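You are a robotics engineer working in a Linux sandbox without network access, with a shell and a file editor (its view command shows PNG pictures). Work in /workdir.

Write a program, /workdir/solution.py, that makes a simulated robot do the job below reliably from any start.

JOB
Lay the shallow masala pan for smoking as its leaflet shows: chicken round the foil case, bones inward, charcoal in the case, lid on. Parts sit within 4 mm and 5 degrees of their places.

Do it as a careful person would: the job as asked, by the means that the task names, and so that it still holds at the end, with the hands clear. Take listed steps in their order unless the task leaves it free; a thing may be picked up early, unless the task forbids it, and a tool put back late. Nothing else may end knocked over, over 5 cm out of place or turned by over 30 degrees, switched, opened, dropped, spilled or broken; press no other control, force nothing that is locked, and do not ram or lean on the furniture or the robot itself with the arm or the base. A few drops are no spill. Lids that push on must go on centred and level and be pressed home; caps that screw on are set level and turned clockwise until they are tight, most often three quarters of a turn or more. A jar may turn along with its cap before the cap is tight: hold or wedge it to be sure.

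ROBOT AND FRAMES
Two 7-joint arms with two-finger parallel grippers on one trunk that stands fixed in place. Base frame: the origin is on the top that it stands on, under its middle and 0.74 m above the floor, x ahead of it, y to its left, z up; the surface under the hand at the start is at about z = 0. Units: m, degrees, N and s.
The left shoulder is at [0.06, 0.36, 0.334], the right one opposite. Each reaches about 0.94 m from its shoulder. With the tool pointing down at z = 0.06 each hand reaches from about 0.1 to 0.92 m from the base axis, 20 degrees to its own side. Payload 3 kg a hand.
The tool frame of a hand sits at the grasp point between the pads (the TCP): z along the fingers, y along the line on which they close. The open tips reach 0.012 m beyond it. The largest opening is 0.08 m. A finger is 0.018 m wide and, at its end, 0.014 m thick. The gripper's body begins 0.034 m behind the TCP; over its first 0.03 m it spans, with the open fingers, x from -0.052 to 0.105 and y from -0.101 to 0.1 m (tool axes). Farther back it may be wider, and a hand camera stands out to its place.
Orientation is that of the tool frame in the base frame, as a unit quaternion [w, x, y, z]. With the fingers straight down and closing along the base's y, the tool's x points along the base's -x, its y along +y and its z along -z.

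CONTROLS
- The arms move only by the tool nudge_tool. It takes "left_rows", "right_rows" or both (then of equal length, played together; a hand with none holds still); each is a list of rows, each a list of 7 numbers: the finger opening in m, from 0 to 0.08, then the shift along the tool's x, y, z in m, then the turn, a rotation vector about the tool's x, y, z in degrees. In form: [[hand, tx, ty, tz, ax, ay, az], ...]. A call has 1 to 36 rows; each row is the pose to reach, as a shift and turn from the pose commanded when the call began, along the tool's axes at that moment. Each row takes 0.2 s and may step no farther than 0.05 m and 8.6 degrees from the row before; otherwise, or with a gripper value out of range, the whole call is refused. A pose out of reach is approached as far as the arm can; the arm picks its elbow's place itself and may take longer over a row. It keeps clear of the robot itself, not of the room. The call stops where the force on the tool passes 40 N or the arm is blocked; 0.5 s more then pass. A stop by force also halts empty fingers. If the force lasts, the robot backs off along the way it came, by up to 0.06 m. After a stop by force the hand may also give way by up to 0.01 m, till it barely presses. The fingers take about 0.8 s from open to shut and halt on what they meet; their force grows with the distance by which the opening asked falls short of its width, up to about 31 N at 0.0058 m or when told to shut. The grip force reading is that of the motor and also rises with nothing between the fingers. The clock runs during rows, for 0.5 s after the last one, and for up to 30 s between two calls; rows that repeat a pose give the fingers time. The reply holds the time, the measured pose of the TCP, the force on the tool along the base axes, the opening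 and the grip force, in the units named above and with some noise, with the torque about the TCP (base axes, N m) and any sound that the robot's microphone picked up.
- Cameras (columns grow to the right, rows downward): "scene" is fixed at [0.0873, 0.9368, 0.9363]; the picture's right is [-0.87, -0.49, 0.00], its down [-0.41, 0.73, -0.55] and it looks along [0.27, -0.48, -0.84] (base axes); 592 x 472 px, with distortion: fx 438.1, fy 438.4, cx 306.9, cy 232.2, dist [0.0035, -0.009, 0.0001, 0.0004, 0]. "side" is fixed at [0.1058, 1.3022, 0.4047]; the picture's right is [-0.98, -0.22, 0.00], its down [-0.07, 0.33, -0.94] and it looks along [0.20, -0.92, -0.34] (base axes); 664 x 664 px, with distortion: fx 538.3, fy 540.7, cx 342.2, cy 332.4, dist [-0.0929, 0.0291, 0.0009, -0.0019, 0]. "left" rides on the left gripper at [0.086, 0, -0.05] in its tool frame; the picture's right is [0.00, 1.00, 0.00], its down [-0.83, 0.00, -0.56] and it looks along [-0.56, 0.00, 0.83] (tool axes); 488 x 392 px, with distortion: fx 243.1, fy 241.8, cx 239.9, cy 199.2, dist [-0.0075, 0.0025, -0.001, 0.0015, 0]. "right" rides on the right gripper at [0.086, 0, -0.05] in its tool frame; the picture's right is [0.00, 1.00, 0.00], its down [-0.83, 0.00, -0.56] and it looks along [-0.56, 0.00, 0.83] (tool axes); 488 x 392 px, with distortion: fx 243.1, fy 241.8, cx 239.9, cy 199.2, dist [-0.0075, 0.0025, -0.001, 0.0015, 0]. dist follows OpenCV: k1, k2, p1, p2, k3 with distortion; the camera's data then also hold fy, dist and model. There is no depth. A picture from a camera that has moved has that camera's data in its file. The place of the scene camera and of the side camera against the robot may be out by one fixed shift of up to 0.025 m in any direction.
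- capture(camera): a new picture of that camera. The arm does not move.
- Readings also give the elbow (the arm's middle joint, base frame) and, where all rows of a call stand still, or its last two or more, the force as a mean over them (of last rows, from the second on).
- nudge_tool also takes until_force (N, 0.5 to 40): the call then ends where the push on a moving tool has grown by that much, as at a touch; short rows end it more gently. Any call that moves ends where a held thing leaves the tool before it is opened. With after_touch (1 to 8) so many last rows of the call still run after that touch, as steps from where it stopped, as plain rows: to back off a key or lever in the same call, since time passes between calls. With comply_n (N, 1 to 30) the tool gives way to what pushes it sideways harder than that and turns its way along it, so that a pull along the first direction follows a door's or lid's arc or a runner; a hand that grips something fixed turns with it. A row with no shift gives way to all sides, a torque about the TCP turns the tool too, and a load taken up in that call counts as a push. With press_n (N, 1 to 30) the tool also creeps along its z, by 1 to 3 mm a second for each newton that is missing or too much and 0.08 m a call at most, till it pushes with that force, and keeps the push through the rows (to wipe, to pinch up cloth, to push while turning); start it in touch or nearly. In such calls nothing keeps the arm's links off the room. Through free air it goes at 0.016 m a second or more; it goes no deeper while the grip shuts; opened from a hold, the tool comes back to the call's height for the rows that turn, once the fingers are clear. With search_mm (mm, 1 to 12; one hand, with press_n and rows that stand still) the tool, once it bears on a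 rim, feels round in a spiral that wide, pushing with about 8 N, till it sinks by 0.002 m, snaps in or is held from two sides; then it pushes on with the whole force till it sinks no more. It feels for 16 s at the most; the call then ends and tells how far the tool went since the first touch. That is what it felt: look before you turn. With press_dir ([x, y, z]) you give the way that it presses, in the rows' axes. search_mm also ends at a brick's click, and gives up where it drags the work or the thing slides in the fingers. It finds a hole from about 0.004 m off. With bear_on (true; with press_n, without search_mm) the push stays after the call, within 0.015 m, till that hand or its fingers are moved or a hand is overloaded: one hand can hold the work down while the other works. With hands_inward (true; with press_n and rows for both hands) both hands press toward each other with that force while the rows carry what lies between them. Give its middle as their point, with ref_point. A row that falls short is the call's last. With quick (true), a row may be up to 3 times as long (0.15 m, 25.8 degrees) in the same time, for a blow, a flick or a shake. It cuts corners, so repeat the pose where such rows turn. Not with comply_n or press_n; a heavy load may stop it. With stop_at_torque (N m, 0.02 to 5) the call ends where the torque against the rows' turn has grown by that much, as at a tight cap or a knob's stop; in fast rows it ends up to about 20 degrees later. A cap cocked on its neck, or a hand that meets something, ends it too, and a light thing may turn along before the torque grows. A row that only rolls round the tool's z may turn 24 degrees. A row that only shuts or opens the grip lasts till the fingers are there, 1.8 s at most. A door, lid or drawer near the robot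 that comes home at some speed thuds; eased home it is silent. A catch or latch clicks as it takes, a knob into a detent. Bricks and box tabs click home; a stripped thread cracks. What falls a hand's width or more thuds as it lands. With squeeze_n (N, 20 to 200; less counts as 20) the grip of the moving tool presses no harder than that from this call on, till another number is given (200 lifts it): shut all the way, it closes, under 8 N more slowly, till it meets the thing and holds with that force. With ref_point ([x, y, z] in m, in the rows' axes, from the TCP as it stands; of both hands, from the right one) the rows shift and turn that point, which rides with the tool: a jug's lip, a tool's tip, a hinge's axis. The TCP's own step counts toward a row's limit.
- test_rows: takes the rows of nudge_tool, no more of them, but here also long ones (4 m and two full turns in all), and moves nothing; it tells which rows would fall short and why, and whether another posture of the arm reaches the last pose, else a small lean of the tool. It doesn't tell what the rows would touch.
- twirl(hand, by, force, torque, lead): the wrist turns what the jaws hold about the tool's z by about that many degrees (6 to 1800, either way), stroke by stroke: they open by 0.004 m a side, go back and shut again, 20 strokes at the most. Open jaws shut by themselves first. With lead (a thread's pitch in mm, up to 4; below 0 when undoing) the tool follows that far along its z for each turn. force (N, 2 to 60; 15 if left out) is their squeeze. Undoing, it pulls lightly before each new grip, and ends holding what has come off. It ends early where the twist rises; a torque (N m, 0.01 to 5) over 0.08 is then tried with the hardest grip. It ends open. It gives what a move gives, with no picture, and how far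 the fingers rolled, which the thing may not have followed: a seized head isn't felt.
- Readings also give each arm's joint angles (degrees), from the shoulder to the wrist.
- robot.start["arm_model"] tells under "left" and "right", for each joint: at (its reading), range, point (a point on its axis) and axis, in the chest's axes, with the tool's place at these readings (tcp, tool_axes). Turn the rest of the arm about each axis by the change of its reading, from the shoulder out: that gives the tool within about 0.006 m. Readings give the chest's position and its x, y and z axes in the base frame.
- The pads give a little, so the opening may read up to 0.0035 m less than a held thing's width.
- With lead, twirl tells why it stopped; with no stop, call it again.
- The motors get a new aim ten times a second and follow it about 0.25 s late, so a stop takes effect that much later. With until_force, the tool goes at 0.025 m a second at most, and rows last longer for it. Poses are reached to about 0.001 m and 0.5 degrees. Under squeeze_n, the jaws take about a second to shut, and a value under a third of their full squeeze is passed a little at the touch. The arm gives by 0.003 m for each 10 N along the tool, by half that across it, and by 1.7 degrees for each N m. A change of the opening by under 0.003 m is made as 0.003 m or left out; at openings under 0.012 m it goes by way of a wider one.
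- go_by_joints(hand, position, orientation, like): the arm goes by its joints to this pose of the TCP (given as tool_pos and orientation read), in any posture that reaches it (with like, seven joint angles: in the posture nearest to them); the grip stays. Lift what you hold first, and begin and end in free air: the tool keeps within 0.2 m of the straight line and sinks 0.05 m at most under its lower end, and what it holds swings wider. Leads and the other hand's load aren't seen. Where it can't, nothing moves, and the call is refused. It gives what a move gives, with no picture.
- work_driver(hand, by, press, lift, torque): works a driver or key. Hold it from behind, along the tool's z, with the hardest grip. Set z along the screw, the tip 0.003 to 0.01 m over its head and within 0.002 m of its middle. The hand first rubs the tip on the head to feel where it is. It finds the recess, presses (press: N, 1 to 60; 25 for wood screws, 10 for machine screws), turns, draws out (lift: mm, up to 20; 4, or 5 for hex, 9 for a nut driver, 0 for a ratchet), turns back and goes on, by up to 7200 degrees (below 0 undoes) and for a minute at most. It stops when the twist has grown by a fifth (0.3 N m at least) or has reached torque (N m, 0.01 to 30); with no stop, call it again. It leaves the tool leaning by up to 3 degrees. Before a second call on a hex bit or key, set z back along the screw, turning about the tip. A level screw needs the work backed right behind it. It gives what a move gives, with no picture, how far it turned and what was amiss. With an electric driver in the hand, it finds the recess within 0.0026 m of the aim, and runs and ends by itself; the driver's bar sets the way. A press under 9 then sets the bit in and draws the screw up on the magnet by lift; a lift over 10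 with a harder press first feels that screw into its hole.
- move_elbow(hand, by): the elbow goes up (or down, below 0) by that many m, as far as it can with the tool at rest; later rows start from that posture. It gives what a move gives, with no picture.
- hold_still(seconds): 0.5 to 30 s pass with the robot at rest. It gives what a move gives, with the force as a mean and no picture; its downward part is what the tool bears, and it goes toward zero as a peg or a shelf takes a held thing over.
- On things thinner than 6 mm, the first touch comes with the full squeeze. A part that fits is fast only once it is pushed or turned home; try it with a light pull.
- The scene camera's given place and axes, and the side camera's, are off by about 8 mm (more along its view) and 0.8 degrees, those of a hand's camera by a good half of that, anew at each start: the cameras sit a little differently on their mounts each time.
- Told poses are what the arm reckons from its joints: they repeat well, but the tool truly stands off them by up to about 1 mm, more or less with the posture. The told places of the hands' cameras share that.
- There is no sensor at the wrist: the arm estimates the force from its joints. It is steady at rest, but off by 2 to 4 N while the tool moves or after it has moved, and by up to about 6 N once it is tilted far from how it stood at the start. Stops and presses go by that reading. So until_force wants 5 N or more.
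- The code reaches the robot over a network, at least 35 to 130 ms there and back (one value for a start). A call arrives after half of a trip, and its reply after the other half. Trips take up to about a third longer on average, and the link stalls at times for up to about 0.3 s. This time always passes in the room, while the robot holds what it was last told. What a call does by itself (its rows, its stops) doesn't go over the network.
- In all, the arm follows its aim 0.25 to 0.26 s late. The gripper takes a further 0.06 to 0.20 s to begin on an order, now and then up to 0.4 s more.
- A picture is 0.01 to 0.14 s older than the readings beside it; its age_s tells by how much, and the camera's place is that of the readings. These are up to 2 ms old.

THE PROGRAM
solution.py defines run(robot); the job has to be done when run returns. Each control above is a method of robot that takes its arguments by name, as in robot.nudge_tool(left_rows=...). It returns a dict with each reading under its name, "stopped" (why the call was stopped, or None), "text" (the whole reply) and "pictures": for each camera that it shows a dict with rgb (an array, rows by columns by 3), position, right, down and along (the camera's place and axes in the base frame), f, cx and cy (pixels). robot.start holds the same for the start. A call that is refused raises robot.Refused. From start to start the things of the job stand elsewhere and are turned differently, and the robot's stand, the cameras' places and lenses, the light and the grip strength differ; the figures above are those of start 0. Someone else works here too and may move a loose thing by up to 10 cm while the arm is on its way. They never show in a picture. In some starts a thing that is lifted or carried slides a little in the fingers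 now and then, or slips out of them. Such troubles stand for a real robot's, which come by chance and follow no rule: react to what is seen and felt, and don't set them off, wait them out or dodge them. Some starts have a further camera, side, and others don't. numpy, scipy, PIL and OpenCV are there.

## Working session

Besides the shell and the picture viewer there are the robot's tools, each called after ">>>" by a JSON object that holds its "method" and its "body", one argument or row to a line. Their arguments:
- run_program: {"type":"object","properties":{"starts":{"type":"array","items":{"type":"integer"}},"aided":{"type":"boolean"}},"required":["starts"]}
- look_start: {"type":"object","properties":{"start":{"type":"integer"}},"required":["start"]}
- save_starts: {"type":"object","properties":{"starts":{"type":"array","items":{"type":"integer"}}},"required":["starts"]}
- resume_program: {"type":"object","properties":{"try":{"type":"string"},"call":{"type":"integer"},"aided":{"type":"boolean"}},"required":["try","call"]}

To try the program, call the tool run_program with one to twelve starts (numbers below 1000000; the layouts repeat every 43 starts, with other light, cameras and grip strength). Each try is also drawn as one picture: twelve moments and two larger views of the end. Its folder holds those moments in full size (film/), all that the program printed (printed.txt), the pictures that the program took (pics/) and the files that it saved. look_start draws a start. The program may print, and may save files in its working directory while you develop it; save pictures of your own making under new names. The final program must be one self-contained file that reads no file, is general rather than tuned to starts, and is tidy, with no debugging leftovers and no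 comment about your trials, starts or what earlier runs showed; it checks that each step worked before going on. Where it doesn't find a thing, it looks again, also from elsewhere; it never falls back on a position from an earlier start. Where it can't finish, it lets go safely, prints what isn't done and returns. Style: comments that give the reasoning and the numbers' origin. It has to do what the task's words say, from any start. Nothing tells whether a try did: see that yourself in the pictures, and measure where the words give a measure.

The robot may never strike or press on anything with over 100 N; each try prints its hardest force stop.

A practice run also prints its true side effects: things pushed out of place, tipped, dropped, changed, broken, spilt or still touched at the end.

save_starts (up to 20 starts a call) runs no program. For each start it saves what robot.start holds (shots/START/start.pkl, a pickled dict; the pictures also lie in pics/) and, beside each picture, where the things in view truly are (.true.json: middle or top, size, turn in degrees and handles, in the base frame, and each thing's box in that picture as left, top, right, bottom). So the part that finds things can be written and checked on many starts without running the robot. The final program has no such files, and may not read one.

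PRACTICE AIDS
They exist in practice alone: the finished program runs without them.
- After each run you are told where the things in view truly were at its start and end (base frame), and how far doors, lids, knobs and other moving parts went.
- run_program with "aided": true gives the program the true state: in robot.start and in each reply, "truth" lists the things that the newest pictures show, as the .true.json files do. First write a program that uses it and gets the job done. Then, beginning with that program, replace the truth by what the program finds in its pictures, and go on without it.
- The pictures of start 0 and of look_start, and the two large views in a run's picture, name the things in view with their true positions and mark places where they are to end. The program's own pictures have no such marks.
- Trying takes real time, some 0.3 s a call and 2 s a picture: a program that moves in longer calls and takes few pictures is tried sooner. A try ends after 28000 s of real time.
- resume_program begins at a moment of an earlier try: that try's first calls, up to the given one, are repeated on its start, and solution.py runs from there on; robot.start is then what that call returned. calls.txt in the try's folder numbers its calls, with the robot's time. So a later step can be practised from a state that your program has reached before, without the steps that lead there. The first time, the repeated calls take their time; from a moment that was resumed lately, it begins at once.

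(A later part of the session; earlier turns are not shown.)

View /workdir/v/a.png

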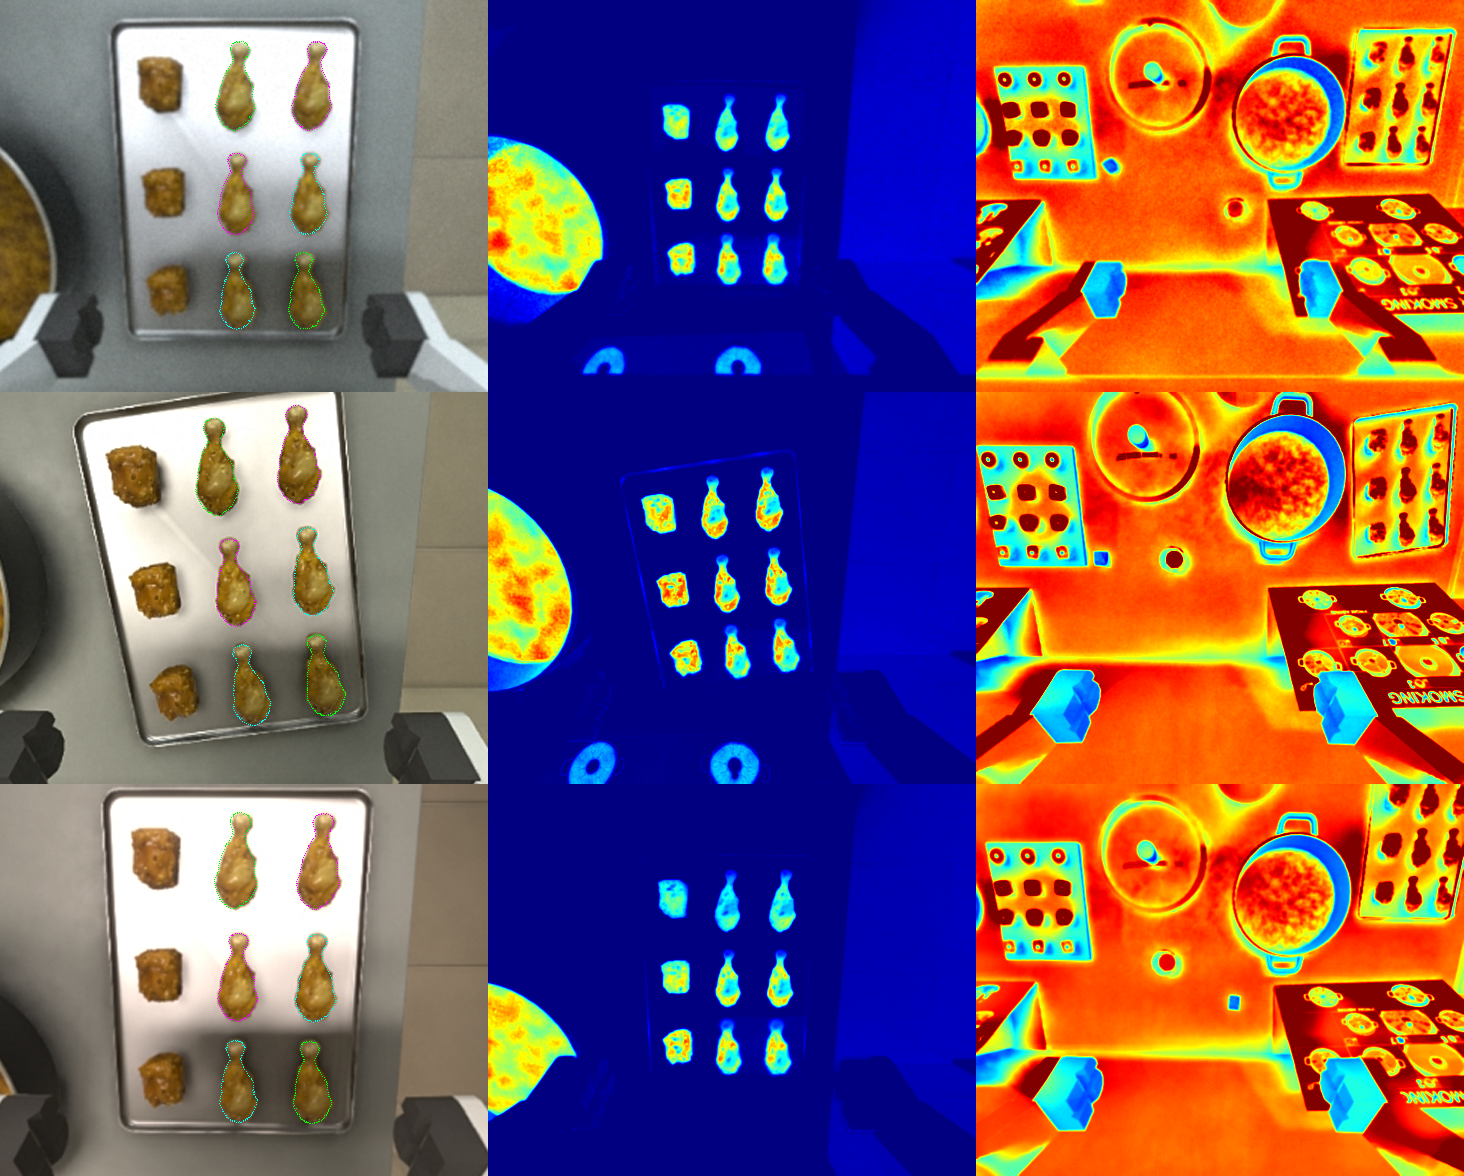

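```bash
cd /workdir; ls; ls src; cat exp.sh; wc -l src/*; cat src/00_dev.py src/10_base.py src/20_motion.py
```

```text
__pycache__
a1.py
a2.py
a3.py
a4.py
a5.py
a6.py
a7.py
a8.py
a9.py
aik.py
c1.py
c2.py
c3.py
c4.py
c5.py
c5.txt
c6.py
c7.py
c8.py
c9.py
coalmatch.py
dump.py
dv.py
e1.py
e10.py
e11.py
e12.py
e2.py
e3.py
e4.py
e5.py
e6.py
e7.py
e8.py
e9.py
exp.sh
fake.py
hull.py
hull2.py
hull3.py
leaf1.npy
lib.py
models.pkl
models2.pkl
mont.py
mounts026.pkl
pics
reach.py
rect.py
runs
shapefit.py
shapefit2.py
shapes.pkl
shots
show.py
solution.py
src
start0
t1.py
t2.py
t3.py
t4.py
t5.py
truth.py
v
z1.py
00_dev.py
10_base.py
20_motion.py
30_picture.py
31_shapes.py
32_spotting.py
dev_help.py
#!/bin/bash
# usage: exp.sh experiment.py  -> solution.py
cd /workdir; cat src/00_dev.py src/10_base.py src/20_motion.py $(ls src/3*.py src/4*.py 2>/dev/null) src/dev_help.py $1 > solution.py; python3 -m py_compile solution.py
    1 src/00_dev.py
   98 src/10_base.py
  326 src/20_motion.py
  155 src/30_picture.py
   85 src/31_shapes.py
   59 src/32_spotting.py
   32 src/dev_help.py
  756 total
def DEV(*a): print(*a, file=open("dev.txt", "a"))
from functools import cached_property

import cv2
import numpy as np
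from scipy import ndimage
from scipy.optimize import least_squares
from scipy.spatial.transform import Rotation


class Failed(Exception):
    """A step that could not be done."""


class OutOfReach(Failed):
    """The arm found no way to a pose."""


# ---------------------------------------------------------------- geometry

def rot_z(degrees):
    """Turn(s) about z; an array of angles gives an array of matrices."""
    a = np.radians(degrees)
    c, s, o = np.cos(a), np.sin(a), np.zeros_like(a)
    return np.moveaxis(np.array([[c, -s, o], [s, c, o], [o, o, o + 1]]), (0, 1), (-2, -1))


def rot_y(degrees):
    a = np.radians(degrees)
    c, s, o = np.cos(a), np.sin(a), np.zeros_like(a)
    return np.moveaxis(np.array([[c, o, s], [o, o + 1, o], [-s, o, c]]), (0, 1), (-2, -1))


def rot_vec(radians):
    return cv2.Rodrigues(np.asarray(radians, float))[0]


class Pose:
    """A place p and a turn R. a @ b chains poses; pose(points) carries points."""

    def __init__(self, p=(0, 0, 0), R=np.eye(3)):
        self.p, self.R = np.array(p, float), np.array(R, float)

    def __matmul__(self, other):
        return Pose(self(other.p), self.R @ other.R)

    def __call__(self, points):
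        return np.asarray(points) @ self.R.T + self.p

    def inv(self):
        return Pose(-self.R.T @ self.p, self.R.T)

    def shifted(self, by):
        return Pose(self.p + by, self.R)

    def at_height(self, z):
        return Pose([self.p[0], self.p[1], z], self.R)

    def nudged(self, step):
        """Shifted by step[:3] and turned about its own origin by step[3:] (outer axes)."""
        return Pose(self.p + step[:3], rot_vec(step[3:]) @ self.R)

    def toward(self, other, count):
        """So many even steps along the straight way to another pose."""
        change = np.r_[other.p - self.p, Rotation.from_matrix(other.R @ self.R.T).as_rotvec()]
        return [self.nudged(change * (i + 1) / count) for i in range(count)]

    def gap(self, other):
        """Distance in m and angle in degrees to another pose."""
        angle = Rotation.from_matrix(self.R.T @ other.R).magnitude()
        return float(np.linalg.norm(self.p - other.p)), float(np.degrees(angle))

    @property
    def yaw(self):
        return float(np.degrees(np.arctan2(self.R[1, 0], self.R[0, 0])))


def flat(x, y, z, yaw=0.0):
    return Pose([x, y, z], rot_z(yaw))


def pointing_down(yaw, lean=0.0):
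    """Tool axes with the fingers down and the hand's camera out toward the heading yaw.

    A positive lean tips the hand away from that heading, which lifts the camera.
    """
    return rot_z(yaw) @ rot_y(-lean) @ np.diag([1.0, -1.0, -1.0])


def circle(radius, z, count):
    a = np.linspace(0, 2 * np.pi, count, endpoint=False)
    return np.c_[radius * np.cos(a), radius * np.sin(a), np.full(count, z)]


def segment_distance(points, a, b):
    """Distance of points (..., n, 3) from the segment(s) a-b (..., 3)."""
    a, b = np.asarray(a, float)[..., None, :], np.asarray(b, float)[..., None, :]
    t = ((points - a) * (b - a)).sum(-1) / ((b - a) ** 2).sum(-1)
    return np.linalg.norm(points - a - np.clip(t, 0, 1)[..., None] * (b - a), axis=-1)


# ---------------------------------------------------------------- the arms

# The chain of start["arm_model"] with all joints at zero: axes alternate between z and y.
UPPER_ARM = np.array([0.0825, 0.0, 0.316])
FOREARM = np.array([-0.0825, 0.0, 0.384])
WRIST_TO_TCP = np.array([-0.088, 0.0, 0.207])
CAMERA_AT = np.array([0.086, 0.0, -0.05])
TIP_REACH, FINGER_HALF_WIDTH, FINGER_THICKNESS = 0.012, 0.009, 0.014
TRAVEL_FLOOR = 0.080    # the pan's rim, the tallest loose thing, is 0.075 high
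TRAVEL_GAP = 0.012      # kept from everything on a way by joints
MOST_ROWS = 36
NO_LOAD = np.zeros((0, 4))
WALL_X = 0.735          # where the top meets the wall behind it


def hand_balls(opening):
    """The hand as balls (x, y, z, radius) in the tool frame, from the gripper's given spans."""
    balls = []
    for side in (-1, 1):
        y = side * (opening / 2 + FINGER_THICKNESS / 2)
        balls += [(x, y, 0.005, 0.007) for x in (-0.003, 0.003)]
        balls += [(0, y + side * 0.002, -0.008, 0.010), (0, y + side * 0.007, -0.024, 0.012)]
    for y in np.linspace(-0.084, 0.084, 9):
        balls += [(0, y, -0.054, 0.020), (-0.011, y, -0.08, 0.020), (0.011, y, -0.08, 0.020)]
    balls += [(-0.036, 0, -0.066, 0.017), (-0.036, 0, -0.09, 0.017),      # cable plug
              (-0.047, 0, -0.051, 0.007),
              (0.086, 0, -0.054, 0.022), (0.055, 0, -0.075, 0.012),       # camera and its stalk
              (0, 0, -0.13, 0.046), (0, 0.065, -0.128, 0.032), (0, -0.03, -0.128, 0.03),
              (0, 0, -0.18, 0.05), (0, 0, -0.225, 0.052)]                 # flange and last joint
    return np.array(balls)


class Arm:
    """One arm: its kinematics, its ways through the room and the calls that move it."""

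    def __init__(self, robot, side, room):
        self.robot, self.side, self.room = robot, side, room
        model = robot.start["arm_model"][side]
        self.limits = np.array(model["range"], float)
        self.shoulder = np.array(robot.start["chest position"]) + model["point"][0]
        self.sense = np.sign(model["axis"][0][2])    # the left arm's z joints count backward
        self.load = NO_LOAD                          # balls round what the hand holds
        self.random = np.random.default_rng(0)
        self.reply = robot.start
        self.aim = self.pose                         # the commanded pose, from which rows count
        self.opening = min(self.width, 0.08)         # the commanded opening

    # -- readings

    @property
    def pose(self):
        w, x, y, z = self.reply[self.side + "_orientation"]
        return Pose(self.reply[self.side + "_tool_pos"], Rotation.from_quat([x, y, z, w]).as_matrix())

    @property
    def joints(self):
        return np.array(self.reply[self.side + "_joint angles"], float)

    @property
    def width(self):
        return float(self.reply[self.side + "_grip_width"])

    # -- kinematics

    def frames(self, q):
        """TCP, tool axes, elbow and wrist for joint angles (n, 7)."""
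        upper = rot_z(self.sense * q[:, 0]) @ rot_y(q[:, 1]) @ rot_z(self.sense * q[:, 2])
        fore = upper @ rot_y(q[:, 3])
        hand = fore @ rot_z(self.sense * q[:, 4]) @ rot_y(q[:, 5])
        elbow = self.shoulder + upper @ UPPER_ARM
        wrist = elbow + fore @ FOREARM
        return wrist + hand @ WRIST_TO_TCP, hand @ rot_z(self.sense * q[:, 6]), elbow, wrist

    def postures(self, pose):
        """All postures for a pose: four for each angle of the last joint, NaN where there is none."""
        q7 = np.arange(self.limits[6, 0] + 2, self.limits[6, 1], 3.0)
        hand = pose.R @ rot_z(-self.sense * q7)
        span = pose.p - hand @ WRIST_TO_TCP - self.shoulder
        a, b = np.linalg.norm(UPPER_ARM), np.linalg.norm(FOREARM)
        found = []
        with np.errstate(invalid="ignore"):
            # The distance from shoulder to wrist fixes the elbow's bend; the same vector,
            # seen from the forearm and from the hand, then fixes the two wrist joints.
            q4 = np.degrees(np.arccos(((span ** 2).sum(1) - a * a - b * b) / (2 * a * b))
                            + np.arctan2(UPPER_ARM[0], UPPER_ARM[2]) - np.arctan2(FOREARM[0], FOREARM[2]))
            in_fore = rot_y(-q4) @ UPPER_ARM + FOREARM
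            in_hand = np.einsum("nij,ni->nj", hand, span)
            for wrist_way in (1, -1):
                q6 = np.degrees(wrist_way * np.arccos(in_fore[:, 2] / np.hypot(in_hand[:, 0], in_hand[:, 2]))
                                - np.arctan2(in_hand[:, 0], in_hand[:, 2]))
                bent = np.einsum("nij,nj->ni", rot_y(q6), in_hand)
                q5 = np.degrees(np.arctan2(0, in_fore[:, 0]) - np.arctan2(bent[:, 1], bent[:, 0]))
                upper = hand @ rot_y(-q6) @ rot_z(-q5) @ rot_y(-q4)
                for way in (1, -1):
                    q1 = np.degrees(np.arctan2(way * upper[:, 1, 2], way * upper[:, 0, 2]))
                    q2 = way * np.degrees(np.arccos(upper[:, 2, 2]))
                    q3 = np.degrees(np.arctan2(way * upper[:, 2, 1], -way * upper[:, 2, 0]))
                    found.append(np.c_[self.sense * q1, q2, self.sense * q3, q4, self.sense * q5, q6, q7])
        middle = self.limits.mean(1)
        return (np.vstack(found) - middle + 180) % 360 - 180 + middle

    def slack(self, q):
        """Degrees to the nearest joint limit."""
        return np.nan_to_num(np.minimum(q - self.limits[:, 0], self.limits[:, 1] - q).min(-1), nan=-1.0)

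    # -- clearance

    def balls(self, q, hand):
        """Centres (n, m, 3) and radii of the hand's balls and of those round forearm and upper arm."""
        tcp, axes, elbow, wrist = self.frames(q)
        joint7 = tcp - axes[:, :, 2] * WRIST_TO_TCP[2]
        links = [(wrist + joint7) / 2] + [wrist + (elbow - wrist) * t for t in (0, 0.15, 0.3, 0.5, 0.75, 1)]
        links.append((elbow + self.shoulder) / 2)
        centres = np.concatenate([tcp[:, None] + np.einsum("nij,mj->nmi", axes, hand[:, :3]),
                                  np.stack(links, 1)], 1)
        # The wrist and the forearm's lower part bulge to one side, hence their larger balls.
        return centres, np.r_[hand[:, 3], 0.06, 0.085, 0.09, 0.075, 0.075, 0.08, 0.11, 0.08]

    def clearance(self, q, load=None, floor=TRAVEL_FLOOR):
        """The least gap of each posture to the room, the other arm and this arm itself.

        The hand is to stay above the given floor, the links always above the loose things.
        """
        hand = np.vstack([self.load if load is None else load, hand_balls(0.08)])
        centres, radii = self.balls(q, hand)
        floors = np.where(np.arange(len(radii)) < len(hand), floor, TRAVEL_FLOOR)
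        gaps = np.minimum(self.room.distance(centres), centres[..., 2] - floors) - radii
        other = self.room.arms["right" if self.side == "left" else "left"]
        theirs, their_radii = other.balls(other.joints[None], hand_balls(0.08))
        big = their_radii > 0.019
        apart = np.linalg.norm(centres[:, :, None] - theirs[0, big], axis=-1) - their_radii[big]
        gaps = np.minimum(gaps, apart.min(-1) - radii - 0.02)
        gaps = np.minimum(gaps, segment_distance(centres, other.shoulder * [1, 1, 0], other.shoulder) - 0.13 - radii)

        # Against itself only the hand and the wrist count: the joint limits part the rest.
        outer, outer_radii = centres[:, :-6], radii[:-6]
        cross = rot_z(self.sense * q[:, 0]) @ np.array([0, 0.065, 0])
        foot = self.shoulder * [1, 1, 0.1]
        _, _, elbow, wrist = self.frames(q)
        own = np.minimum.reduce([
            segment_distance(outer, self.shoulder * [1, 1, 0], self.shoulder) - 0.075,
            segment_distance(outer, foot - [0.01, 0, 0], foot - [0.08, 0, 0]) - 0.10,
            segment_distance(outer, self.shoulder - cross, self.shoulder + cross) - 0.07,
            segment_distance(outer, np.broadcast_to(self.shoulder, elbow.shape), elbow) - 0.07]) - outer_radii
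        palm = len(hand) - 2
        folded = segment_distance(centres[:, :palm], elbow, wrist + (elbow - wrist) * 0.2) - 0.07 - radii[:palm]
        return np.minimum.reduce([gaps.min(1), own.min(1), folded.min(1)])

    # -- planning

    def options(self, stroke, load=None):
        """Postures at stroke[0] from which the arm can follow the stroke's poses, with their costs.

        Near its own column the arm has little slack, and no one posture reaches all of
        the pan; so each stroke gets the posture that keeps farthest from the limits.
        """
        poses = [stroke[0]]
        for a, b in zip(stroke, stroke[1:]):
            poses += a.toward(b, int(np.ceil(a.gap(b)[0] / 0.03 + 1e-6)))
        after = None
        for i, pose in reversed(list(enumerate(poses))):
            q = self.postures(pose)
            q = q[self.slack(q) > 1.5]
            if len(q) and i == 0:
                q = q[self.clearance(q, load) > TRAVEL_GAP]
            elif len(q):
                q = q[self.clearance(q, NO_LOAD, floor=-1.0) > 0.002]
            # Slack beyond 15 degrees gains nothing; an elbow swung far to the side is awkward.
            cost = 12 * np.maximum(0, 15 - self.slack(q)) + 2 * np.maximum(0, np.abs(q[:, 1]) - 55)
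            if after is not None:
                swing = np.abs(q[:, None] - after[0]).max(-1)
                onward = np.maximum(after[1], cost[:, None]) + np.where(swing < 22, swing ** 2 / 10, np.inf)
                cost = onward.min(1, initial=np.inf)
            after = q[np.isfinite(cost)], cost[np.isfinite(cost)]
        return after

    def effort(self, stroke, load=None):
        """How awkward a stroke is at best; infinite if the arm can't do it."""
        return self.options(stroke, load)[1].min(initial=np.inf)

    def way_is_free(self, a, b, gap):
        q = np.linspace(a, b, int(np.abs(b - a).max() / 2.5) + 2)
        if self.clearance(q[::4]).min() < gap or self.clearance(q).min() < gap:
            return False
        # What is carried stays within 55 degrees of hanging straight down.
        return not len(self.load) or self.frames(q)[1][:, 2, 2].max() < -np.cos(np.radians(55))

    def plan(self, goal):
        """A free way in joint space: two random trees grown toward each other, then shortened."""
        start = self.joints
        gap = min(TRAVEL_GAP, self.clearance(np.array([start, goal])).min() - 0.002)
        way = [start, goal] if self.way_is_free(start, goal, gap) else None
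        trees = [[[start]], [[goal]]]
        for turn in range(0 if way else 600):
            sample = start + (goal - start) * self.random.random() + self.random.normal(0, 12 + turn / 8, 7)
            sample = np.clip(sample, self.limits[:, 0] + 10, self.limits[:, 1] - 10)
            if self.clearance(sample[None])[0] < TRAVEL_GAP:
                continue
            joined = []
            for tree in trees:
                branch = min(tree, key=lambda b: np.abs(b[-1] - sample).sum())
                if self.way_is_free(branch[-1], sample, gap):
                    tree.append(branch + [sample])
                    joined.append(branch)
            if len(joined) == 2:
                way = joined[0] + [sample] + joined[1][::-1]
                break
        i = 0
        while way and i + 2 < len(way):
            if self.way_is_free(way[i], way[i + 2], gap):
                del way[i + 1]
            else:
                i += 1
        return way

    # -- moving

    def travel(self, stroke, then=None):
        """Go by joints to stroke[0], in a posture fit for the stroke (and near to those in then)."""
        postures, cost = self.options(stroke)
        if then is not None and len(postures) and len(then[0]):
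            cost = cost + (0.7 * np.abs(postures[:, None] - then[0]).sum(-1) + then[1]).min(1)
        for _ in range(8):
            if not np.isfinite(cost).any():
                break
            goal = postures[np.argmin(cost + 0.35 * np.abs(postures - self.joints).sum(1))]
            alike = np.abs(postures - goal).max(1) < 30
            way = self.plan(goal)
            if way and not self.follow(way):
                cost[alike] += 40
                continue
            if way and self.move(stroke[0]) and (len(stroke) == 1 or self.can_follow(stroke[1:])):
                return
            cost[alike] = np.inf
        raise OutOfReach("the %s arm finds no way to %s" % (self.side, stroke[-1].p.round(3)))

    def follow(self, way):
        """Follow a way in joint space; False if the arm has left it.

        go_by_joints picks its own way on a long move, so it is led in short legs. Where it
        refuses a leg, rows take the hand along the same line and the arm places the elbow.
        """
        legs = [way[0]]
        for a, b in zip(way, way[1:]):
            legs += list(np.linspace(a, b, int(np.ceil(np.abs(b - a).max() / 35 + 1e-6)) + 1)[1:])
        for a, b in zip(legs, legs[1:]):
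            if np.abs(self.joints - a).max() > 25:
                return False
            poses = [Pose(p, R) for p, R in zip(*self.frames(np.linspace(a, b, 4)[1:])[:2])]
            x, y, z, w = Rotation.from_matrix(poses[-1].R).as_quat().tolist()
            try:
                self.reply = self.robot.go_by_joints(hand=self.side, position=poses[-1].p.tolist(),
                                                     orientation=[w, x, y, z], like=b.tolist())
                self.aim = self.pose
                DEV("leg", b.round(), (self.joints - b).round(), self.reply["stopped"], self.reply["clock"])
            except self.robot.Refused:
                DEV("REFUSED", self.joints.round().tolist(), b.round().tolist())
                if not self.move(*poses):
                    return False
            if self.reply["stopped"]:
                return False
        return True

    def steps(self, poses, step):
        """Even steps along straight lines from the commanded pose through the given ones."""
        steps = []
        for a, b in zip([self.aim, *poses], poses):
            distance, angle = a.gap(b)
            steps += a.toward(b, int(max(1, np.ceil(distance / step), np.ceil(angle / 7))))
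        return steps

    def rows(self, steps):
        rows = [self.aim.inv() @ step for step in steps]
        return {self.side + "_rows": [[self.opening, *row.p.tolist(),
                                       *Rotation.from_matrix(row.R).as_rotvec(degrees=True).tolist()] for row in rows]}

    def can_follow(self, poses):
        reply = self.robot.test_rows(**self.rows(self.steps(poses, 0.03)[:MOST_ROWS]))
        DEV("test", reply["text"][:300])
        return "every row is in reach" in reply["text"]

    def move(self, *poses, step=0.03, **limits):
        """Move in straight lines; False if the tool was stopped or fell short."""
        steps = self.steps(poses, step)
        for first in range(0, len(steps), MOST_ROWS):
            part = steps[first:first + MOST_ROWS]
            self.reply = self.robot.nudge_tool(**self.rows(part), **limits)
            distance, angle = self.pose.gap(part[-1])
            DEV("move", part[-1].p.round(4), ((self.pose.p - part[-1].p) * 1000).round(1), round(angle, 1), self.joints.round(), self.reply[self.side + "_ft_force"], self.width, self.reply["stopped"])
            if self.reply["stopped"] or distance > 0.003 or angle > 2:
                self.aim = self.pose
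                return False
            self.aim = part[-1]
        return True

    def set_grip(self, opening, **limits):
        self.opening = float(np.clip(opening, 0.0, 0.08))
        self.reply = self.robot.nudge_tool(**{self.side + "_rows": [[self.opening] + [0.0] * 6] * 2}, **limits)
        DEV("grip", opening, self.width, self.reply[self.side + "_grasp_force"], self.reply["stopped"])


class Room:
    """What the arms must keep clear of, beyond the top and the loose things on it."""

    def __init__(self, robot):
        self.arms = {side: Arm(robot, side, self) for side in ("left", "right")}
        self.leaflet = None

    def distance(self, points):
        x, z = points[..., 0], points[..., 2]
        # The switch stands 0.015 out of the wall, from 0.38 up.
        gaps = WALL_X - x - 0.015 * (z > 0.33)
        # The mast rises from a clamp between the arms and leans back.
        gaps = np.minimum(gaps, segment_distance(points, [0, 0, 0], [-0.15, 0, 1.0]) - 0.09)
        # A leaflet is a wedge: 0.42 wide, 0.265 high, its face leaning back by 30 degrees.
        # Until it has been seen, it may stand anywhere along the wall.
        if self.leaflet is None:
            depth, aside = x - 0.51, np.zeros_like(x)
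        else:
            local = self.leaflet.inv()(points)
            depth, aside = local[..., 0], np.abs(local[..., 1]) - 0.21
        outside = np.stack([0.5 * z - 0.866 * depth, aside, z - 0.265])
        wedge = np.linalg.norm(np.maximum(outside, 0), axis=0) + np.minimum(outside.max(0), 0)
        return np.minimum(gaps, wedge)
```

```bash
cd /workdir; cat src/30_picture.py src/31_shapes.py src/32_spotting.py
```

```text
# ---------------------------------------------------------------- pictures

def sample(image, pixels):
    """The image at pixels (n, m, 2), interpolated; zero outside."""
    return cv2.remap(image, pixels.astype(np.float32), None, cv2.INTER_LINEAR)


def hand_in_view(tool, width):
    """Corners of the gripper's body and of its fingers' tips and roots, with a millimetre to spare."""
    body = [(x, y, z) for x in (0, 0.033) for y in (-0.06, 0.06) for z in (-0.034, -0.05)]
    fingers = [[(x, side * (width / 2 + y), z) for x in (-0.0095, 0.0095) for y, z in profile]
               for side in (-1, 1)
               for profile in ([(0.0, 0.0105), (0.0135, 0.0105), (0.018, -0.01), (0.0, -0.01)],
                               [(0.007, -0.008), (0.018, -0.008), (0.032, -0.05), (0.015, -0.05)])]
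    return [tool(corners) for corners in [body, *fingers]]


class Picture:
    """A picture with its camera. mount is the camera's true pose in its told one."""

    def __init__(self, data, mount=Pose(), hand=()):
        self.rgb = np.asarray(data["rgb"], np.float32)
        self.told = Pose(data["position"], np.array([data["right"], data["down"], data["along"]]).T)
        self.pose = self.told @ mount
        self.K = np.array([[data["f"], 0, data["cx"]], [0, data.get("fy", data["f"]), data["cy"]], [0, 0, 1]])
        self.dist = np.array(data.get("dist", [0.0] * 5), float)
        self.hand = self.mask(hand)
        self.clear = np.pad(1 - self.hand[3:-3, 3:-3], 3)

    def mask(self, parts):
        """1 where any of these convex parts shows."""
        mask = np.zeros(self.rgb.shape[:2], np.float32)
        for part in parts:
            corners = cv2.convexHull(np.clip(self.project(part), -5000, 5000).astype(np.float32))
            cv2.fillConvexPoly(mask, np.round(corners * 16).astype(np.int32), 1, shift=4)
        return mask

    def project(self, points):
        """Pixels (..., 2) of points in the base frame; far outside for those behind or beside it."""
        local = self.pose.inv()(points)
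        x, y = np.moveaxis(local[..., :2] / np.maximum(local[..., 2:], 1e-4), -1, 0)
        k1, k2, p1, p2, k3 = self.dist
        r2 = np.minimum(x * x + y * y, 2.0)
        gain = 1 + r2 * (k1 + r2 * (k2 + r2 * k3))
        x, y = (x * gain + 2 * p1 * x * y + p2 * (r2 + 2 * x * x),
                y * gain + 2 * p2 * x * y + p1 * (r2 + 2 * y * y))
        return np.stack([x * self.K[0, 0] + self.K[0, 2], y * self.K[1, 1] + self.K[1, 2]], -1)

    def rays(self, pixels):
        """Unit directions (n, 3) of pixels, in the camera's own axes."""
        plane = cv2.undistortPoints(np.asarray(pixels, float).reshape(-1, 1, 2), self.K, self.dist)[:, 0]
        rays = np.c_[plane, np.ones(len(plane))]
        return rays / np.linalg.norm(rays, axis=1, keepdims=True)

    def at(self, image, points):
        """An image of this picture's size at points (n, 3) of the base frame."""
        return sample(image, self.project(points)[:, None])[:, 0]

    def sees(self, points):
        """Which points lie in the picture and not behind the hand."""
        return self.at(self.clear, points) > 0.99

    @cached_property
    def orange(self):
        """About 0 on grey things, 0.5 to 0.9 on marinade, in light or shade. The fingers give the grey."""
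        grey = np.median(self.rgb[self.hand > 0], axis=0)
        red, _, blue = cv2.split(cv2.GaussianBlur(self.rgb * (grey.mean() / grey), (0, 0), 0.7))
        return (red - blue) / (red + blue + 12)

    @cached_property
    def shade(self):
        """Brightness as a share of that round about: under 0.5 on a small black thing."""
        brightness = cv2.GaussianBlur(self.rgb.max(2), (0, 0), 0.7)
        return brightness / (cv2.medianBlur(brightness.astype(np.uint8), 101) + np.float32(1))

    @cached_property
    def edges(self):
        """Each edge's direction as (cos 2a, sin 2a), scaled by how it stands out nearby.

        So a faint edge in the hand's shadow counts about as much as a bright one.
        """
        gy, gx = np.gradient(cv2.GaussianBlur(self.rgb, (0, 0), 0.8), axis=(0, 1))
        strength = np.sqrt((gx * gx + gy * gy).sum(2))
        scale = strength * (cv2.GaussianBlur(strength, (0, 0), 3) + np.median(strength)) + 1e-6
        return np.dstack([(gx * gx - gy * gy).sum(2), 2 * (gx * gy).sum(2)]) * (self.clear / scale)[..., None]


def on_level(camera, rays, z):
    rays = rays @ camera.R.T
    return camera.p + rays * (z - camera.p[2]) / np.minimum(rays[:, 2:], -1e-3)


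class Shape:
    """A thing's looks in its own frame: convex parts, and closed lines that show as edges."""

    def __init__(self, parts=(), lines=()):
        self.parts, self.lines = list(parts), list(lines)
        self.size = np.abs(np.vstack(self.parts + self.lines)[:, :2]).max()

    def outline(self, picture, pose):
        """Points on the outline in this picture, and the edge's direction at each as in Picture.edges."""
        hulls = [part[cv2.convexHull(picture.project(pose(part)).astype(np.float32), returnPoints=False)[:, 0]]
                 for part in self.parts]
        points, angles = [], []
        for loop in hulls + self.lines:
            sides = np.diff(picture.project(pose(np.vstack([loop, loop[:1]]))), axis=0)
            run = np.r_[0, np.cumsum(np.minimum(np.hypot(*sides.T), 300))]
            at = np.interp(np.arange(0, run[-1], max(1.5, run[-1] / 150)), run, np.arange(len(run)))
            i = at.astype(int)
            points.append(loop[i] + (np.roll(loop, -1, 0) - loop)[i] * (at - i)[:, None])
            angles.append(2 * np.arctan2(sides[i, 0], -sides[i, 1]))
        points, angles = np.vstack(points), np.concatenate(angles)
        shown = picture.sees(pose(points))
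        if len(self.parts) > 1:
            inner = cv2.erode(picture.mask([pose(part) for part in self.parts]), np.ones((3, 3)))
            shown &= picture.at(inner, pose(points)) < 0.5
        return points[shown], np.c_[np.cos(angles), np.sin(angles)][shown]

    def match(self, pictures, pose, steps=np.zeros((1, 6)), blur=0.0):
        """How well the outline lies on edges, for the pose nudged by each step.

        About 1 where the thing is, about 0 elsewhere. blur (m) widens the edges.
        """
        turns = (Rotation.from_rotvec(steps[:, 3:]).as_matrix() @ pose.R).transpose(0, 2, 1)
        total, count = np.zeros(len(steps)), 0
        for picture in pictures:
            points, directions = self.outline(picture, pose)
            sigma = blur * picture.K[0, 0] / np.linalg.norm(pose.p - picture.pose.p)
            edges = cv2.GaussianBlur(picture.edges, (0, 0), sigma) if sigma > 0.7 else picture.edges
            for some in np.array_split(np.arange(len(steps)), len(steps) // 2000 + 1) if len(points) else ():
                placed = points @ turns[some] + (pose.p + steps[some, :3])[:, None]
                total[some] += (sample(edges, picture.project(placed)) * directions).sum((1, 2))
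            count += len(points)
        return total / max(count, 30)

    def fit(self, pictures, pose, ways, rounds=4):
        """The best match, and its pose, within some steps (k, 6) each way of the given pose."""
        travels = np.linalg.norm(ways[:, :3], axis=1) + 0.7 * self.size * np.linalg.norm(ways[:, 3:], axis=1)
        most, least = (8, 3) if len(ways) < 4 else (4, 2)
        counts = np.clip(travels / 0.0015, least, most).astype(int)
        ways, blur = ways / counts[:, None], 0.35 * (travels / counts).max()
        for _ in range(rounds):
            steps = np.stack(np.meshgrid(*[np.arange(-n, n + 1) for n in counts]), -1).reshape(-1, len(ways)) @ ways
            matches = self.match(pictures, pose, steps, blur)
            pose = pose.nudged(steps[np.argmax(matches)])
            ways, blur, counts = ways / 2.5, blur / 2.5, [least] * len(ways)
        return float(matches.max()), pose


def sliding(shift, degrees=0.0, lift=0.0):
    """The ways in which a thing on a level surface may be off."""
    ways = np.diag([shift, shift, lift, 0, 0, np.radians(degrees)])
    return ways[ways.any(1)]


# ---------------------------------------------------------------- the things' shapes

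def lofted(sections):
    """Convex parts between elliptic sections along x: (x, middle y, middle z, half y, half z) in mm."""
    ring = circle(1, 0, 16)[:, [2, 0, 1]]
    rings = [([x, y, z] + ring * [0, ry, rz]) / 1000 for x, y, z, ry, rz in sections]
    return [np.vstack(pair) for pair in zip(rings, rings[1:])]


def tube(radius, path):
    ball = radius * np.vstack([circle(np.cos(a), np.sin(a), 12) for a in np.radians([-70, -35, 0, 35, 70])])
    return [np.vstack([ball + a, ball + b]) for a, b in zip(path, path[1:])]


# Measured from the things' silhouettes, in mm about the middle of each.
# A drumstick lies along x with its bone toward -x.
DRUMSTICK = Shape(lofted([
    (-38.3, 0, -7.5, 3.5, 3.4), (-36.5, 0, -7.3, 6.6, 6.0), (-32, 0.2, -7, 8.9, 7.4), (-26, 0.1, -7, 6.7, 6.0),
    (-21, -0.7, -6.1, 4.8, 4.6), (-12, -1.8, -4, 9.1, 8.4), (0, -0.4, -3.1, 14.4, 11.6), (10, -0.9, -0.8, 15.2, 16.2),
    (18, -0.7, -0.3, 17.7, 15.4), (26, -0.9, -1.8, 15.3, 13.3), (32, -1.3, -1.3, 11.6, 10.2),
    (36, -1.7, -0.7, 7.1, 5.0), (38.7, -1.4, -1.1, 1.7, 0.8)]))
CHUNK = Shape([np.array([
    (24.1, -2.5, -10.4), (-22.8, 9.9, 9.5), (-18.3, -18.6, 5.2), (-9.8, 17.1, -13.7), (1.2, 5.8, 16.7),
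    (-24, -4.1, -11.8), (11, -17.8, 1.1), (18.4, 15.3, 4.5), (2, -7.9, -15.5), (-20.1, -13.5, 11.8),
    (-12.8, 19.5, 0.9), (-20.9, 16.9, -9.8), (18.8, 16.6, -14), (16.2, -12.5, -16.1), (-23.9, -10.1, 2.5),
    (-15.5, -13.5, -15.6), (-24.6, 11.4, -11), (-17, -10, 13.7), (3.2, -17.7, -12.2), (-5.1, 14.6, 12),
    (18.8, -9.6, 9.5), (20.9, 10.5, 0.8)]) / 1000])
# The charcoal as it is to stand, its long side upright.
CHARCOAL = Shape([np.array([
    (12.8, 11.8, 16.5), (-13.7, 8.8, -16.9), (-14, -7.6, 17), (13.2, -2.1, -15.6), (13.1, -10.4, 16.4),
    (-12.3, -11.1, 0.9), (-3.2, 11.9, 16.1), (13, 10.5, -1.7), (8.1, -8.5, -4), (-13.2, 6.2, 4.8),
    (-0.8, -9.6, -16.2), (12.5, 7.4, -16.9), (-3, 4.4, 17.7), (12.6, -6.7, 0.4), (8.7, 12.4, -0.8),
    (12.9, 11.1, -13.1), (-13.3, 11.7, -7.9), (1.9, -11.5, 16.2)]) / 1000])
# The round things count from the middle of their foot.
CASE = Shape(lines=[circle(0.032, 0.028, 60)])
LID = Shape(lines=[circle(0.125, 0.009, 120), circle(0.112, 0.013, 120), circle(0.0185, 0.056, 30)])
RIM_RADIUS, RIM_HEIGHT = 0.120, 0.0732      # the inner edge of the pan's bright rim
RIM = Shape(lines=[circle(RIM_RADIUS, RIM_HEIGHT, 150)])
HANDLES = Shape([part * [side, 1, 1] for side in (-1, 1) for part in tube(0.0055, [
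    (0.126, 0.0352, 0.057), (0.149, 0.0322, 0.057), (0.158, 0.027, 0.057), (0.1615, 0.016, 0.057),
    (0.1615, -0.016, 0.057), (0.158, -0.027, 0.057), (0.149, -0.0322, 0.057), (0.126, -0.0352, 0.057)])])
LEAFLET = Shape(lines=[np.array([(0, -0.21, 0.002), (0, 0.21, 0.002), (0.153, 0.21, 0.265), (0.153, -0.21, 0.265)])])


# ---------------------------------------------------------------- the pan's rim as a gauge

def rim_rays(picture, middle, reach):
    """Rays to where the pan's dark inside meets its bright rim, sought so far (m) about a guess."""
    offsets = np.arange(-reach, reach, 0.0002)
    points = np.r_[middle[:2], RIM_HEIGHT] + circle(1, 0, 120)[:, None] * (RIM_RADIUS + offsets)[:, None]
    pixels = picture.project(points)
    # Masala and marinade have next to no blue; steel has.
    blue = ndimage.gaussian_filter1d(sample(np.ascontiguousarray(picture.rgb[..., 2]), pixels), 2, axis=1)
    rise = np.gradient(blue, axis=1) / (np.minimum.accumulate(blue, axis=1) + 25)
    # The first steep rise outward: the rim's outer edge may rise again to a bright top.
    steep = (rise > 0.5 * rise.max(1, keepdims=True)) & (rise >= np.roll(rise, -1, 1)) & (rise >= np.roll(rise, 1, 1))
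    found = pixels[np.arange(len(pixels)), steep.argmax(1)]
    good = sample(picture.clear, pixels).all(1) & (blue.max(1) > 1.8 * blue.min(1) + 8)
    return picture.rays(found[good]) if good.any() else np.zeros((0, 3))


def rim_misfit(camera, rays, middle):
    """How far the rays pass the rim, in pixels or thereabouts."""
    points = on_level(camera, rays, RIM_HEIGHT)
    return (np.hypot(*(points[:, :2] - middle).T) - RIM_RADIUS) * 240 / np.linalg.norm(points - camera.p, axis=1)


def calibrate(pictures, middle):
    """The camera's mount and the pan's middle, from pictures of the rim taken from several sides."""
    unknowns = np.r_[np.zeros(6), middle[:2]]
    for reach in (0.016, 0.006, 0.003):
        for picture in pictures:
            picture.pose = picture.told @ Pose().nudged(unknowns[:6])
        rays = [rim_rays(picture, unknowns[6:], reach) for picture in pictures]

        def misfit(x):
            mount = Pose().nudged(x[:6])
            # The mount is said to be off by some 4 mm and 0.4 degrees.
            return np.concatenate([rim_misfit(p.told @ mount, r, x[6:]) for p, r in zip(pictures, rays)]
                                  + [x[:6] / [0.003, 0.003, 0.006, 0.005, 0.005, 0.005]])
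        result = least_squares(misfit, unknowns, loss="soft_l1", f_scale=0.3, x_scale=0.001)
        unknowns = result.x
    return Pose().nudged(unknowns[:6]), unknowns[6:], float(np.median(np.abs(result.fun)))


# ---------------------------------------------------------------- spotting things in a picture

def top_grid(spacing, z):
    """Points (n, m, 3) over all of the top that the left arm can reach."""
    x, y = np.meshgrid(np.arange(0.03, WALL_X, spacing), np.arange(-0.45, 1.05, spacing))
    return np.dstack([x, y, np.full_like(x, z)])


def peaks(values, least, apart):
    """Where a map has its separate maxima above a least value, the highest first."""
    rows, columns = np.nonzero((values == ndimage.maximum_filter(values, 2 * apart + 1)) & (values > least))
    kept = []
    for spot in sorted(zip(rows, columns), key=lambda spot: -values[spot]):
        if all(np.hypot(*np.subtract(spot, other)) > apart for other in kept):
            kept.append(spot)
    return kept


def rings(shape, picture, z=0.0):
    """The best matches, with their poses, of a round thing standing at height z."""
    grid = top_grid(0.004, z)
    middle = on_level(picture.pose, np.array([[0, -0.2, 1.0]]), z)[0]
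    inside = sample(picture.clear, picture.project(grid)) > 0
    matches = np.zeros(inside.shape)
    matches[inside] = shape.match([picture], Pose(middle), np.pad(grid[inside] - middle, ((0, 0), (0, 3))), 0.0015)
    found = [shape.fit([picture], Pose(grid[spot]), sliding(0.005), 3) for spot in peaks(matches, 0.1, 5)[:25]]
    return sorted(found, key=lambda pair: -pair[0])


def blobs(picture, mask, z, least, most):
    """The middles, at height z, of the places where a mask is so thick (as a radius in m)."""
    grid = top_grid(0.002, z)
    inside = ndimage.binary_fill_holes(sample(mask * picture.clear, picture.project(grid)) > 0.5)
    radius = ndimage.gaussian_filter(ndimage.distance_transform_edt(inside) * 0.002, 1)
    return [grid[spot] for spot in peaks(radius, least, 12) if radius[spot] < most]


def turned(shape, pictures, point, rests, thickest=(0, 0, 0)):
    """Matches and poses, the best first, of a thing whose thickest place is near a point.

    rests are the poses in which it may lie on a level surface at the point's height.
    """
    poses = [flat(*point, yaw) @ rest @ Pose(-np.array(thickest)) for rest in rests for yaw in range(0, 360, 15)]
    rough = sorted((shape.fit(pictures, pose, sliding(0.008), 1) for pose in poses), key=lambda pair: -pair[0])
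    return sorted((shape.fit(pictures, pose, sliding(0.004, 10)) for _, pose in rough[:8]), key=lambda pair: -pair[0])


def leaflets(picture):
    """The poses of the leaflets along the wall: the middle of each one's lower edge."""
    ways = np.array([[0.03, 0, 0, 0, 0, 0], [0, 0.03, 0, 0, 0, 0], [0, 0, 0, 0, 0, np.radians(5)]])
    found = []
    for match, pose in sorted((LEAFLET.fit([picture], flat(0.53, y, 0), ways) for y in np.arange(-0.7, 1.0, 0.05)),
                              key=lambda pair: -pair[0]):
        DEV("leaflet", round(match, 2), pose.p.round(3), round(pose.yaw, 1))
        if match > 0.5 and all(abs(pose.p[1] - other.p[1]) > 0.42 for _, other in found):
            found.append((match, pose))
    return found
```

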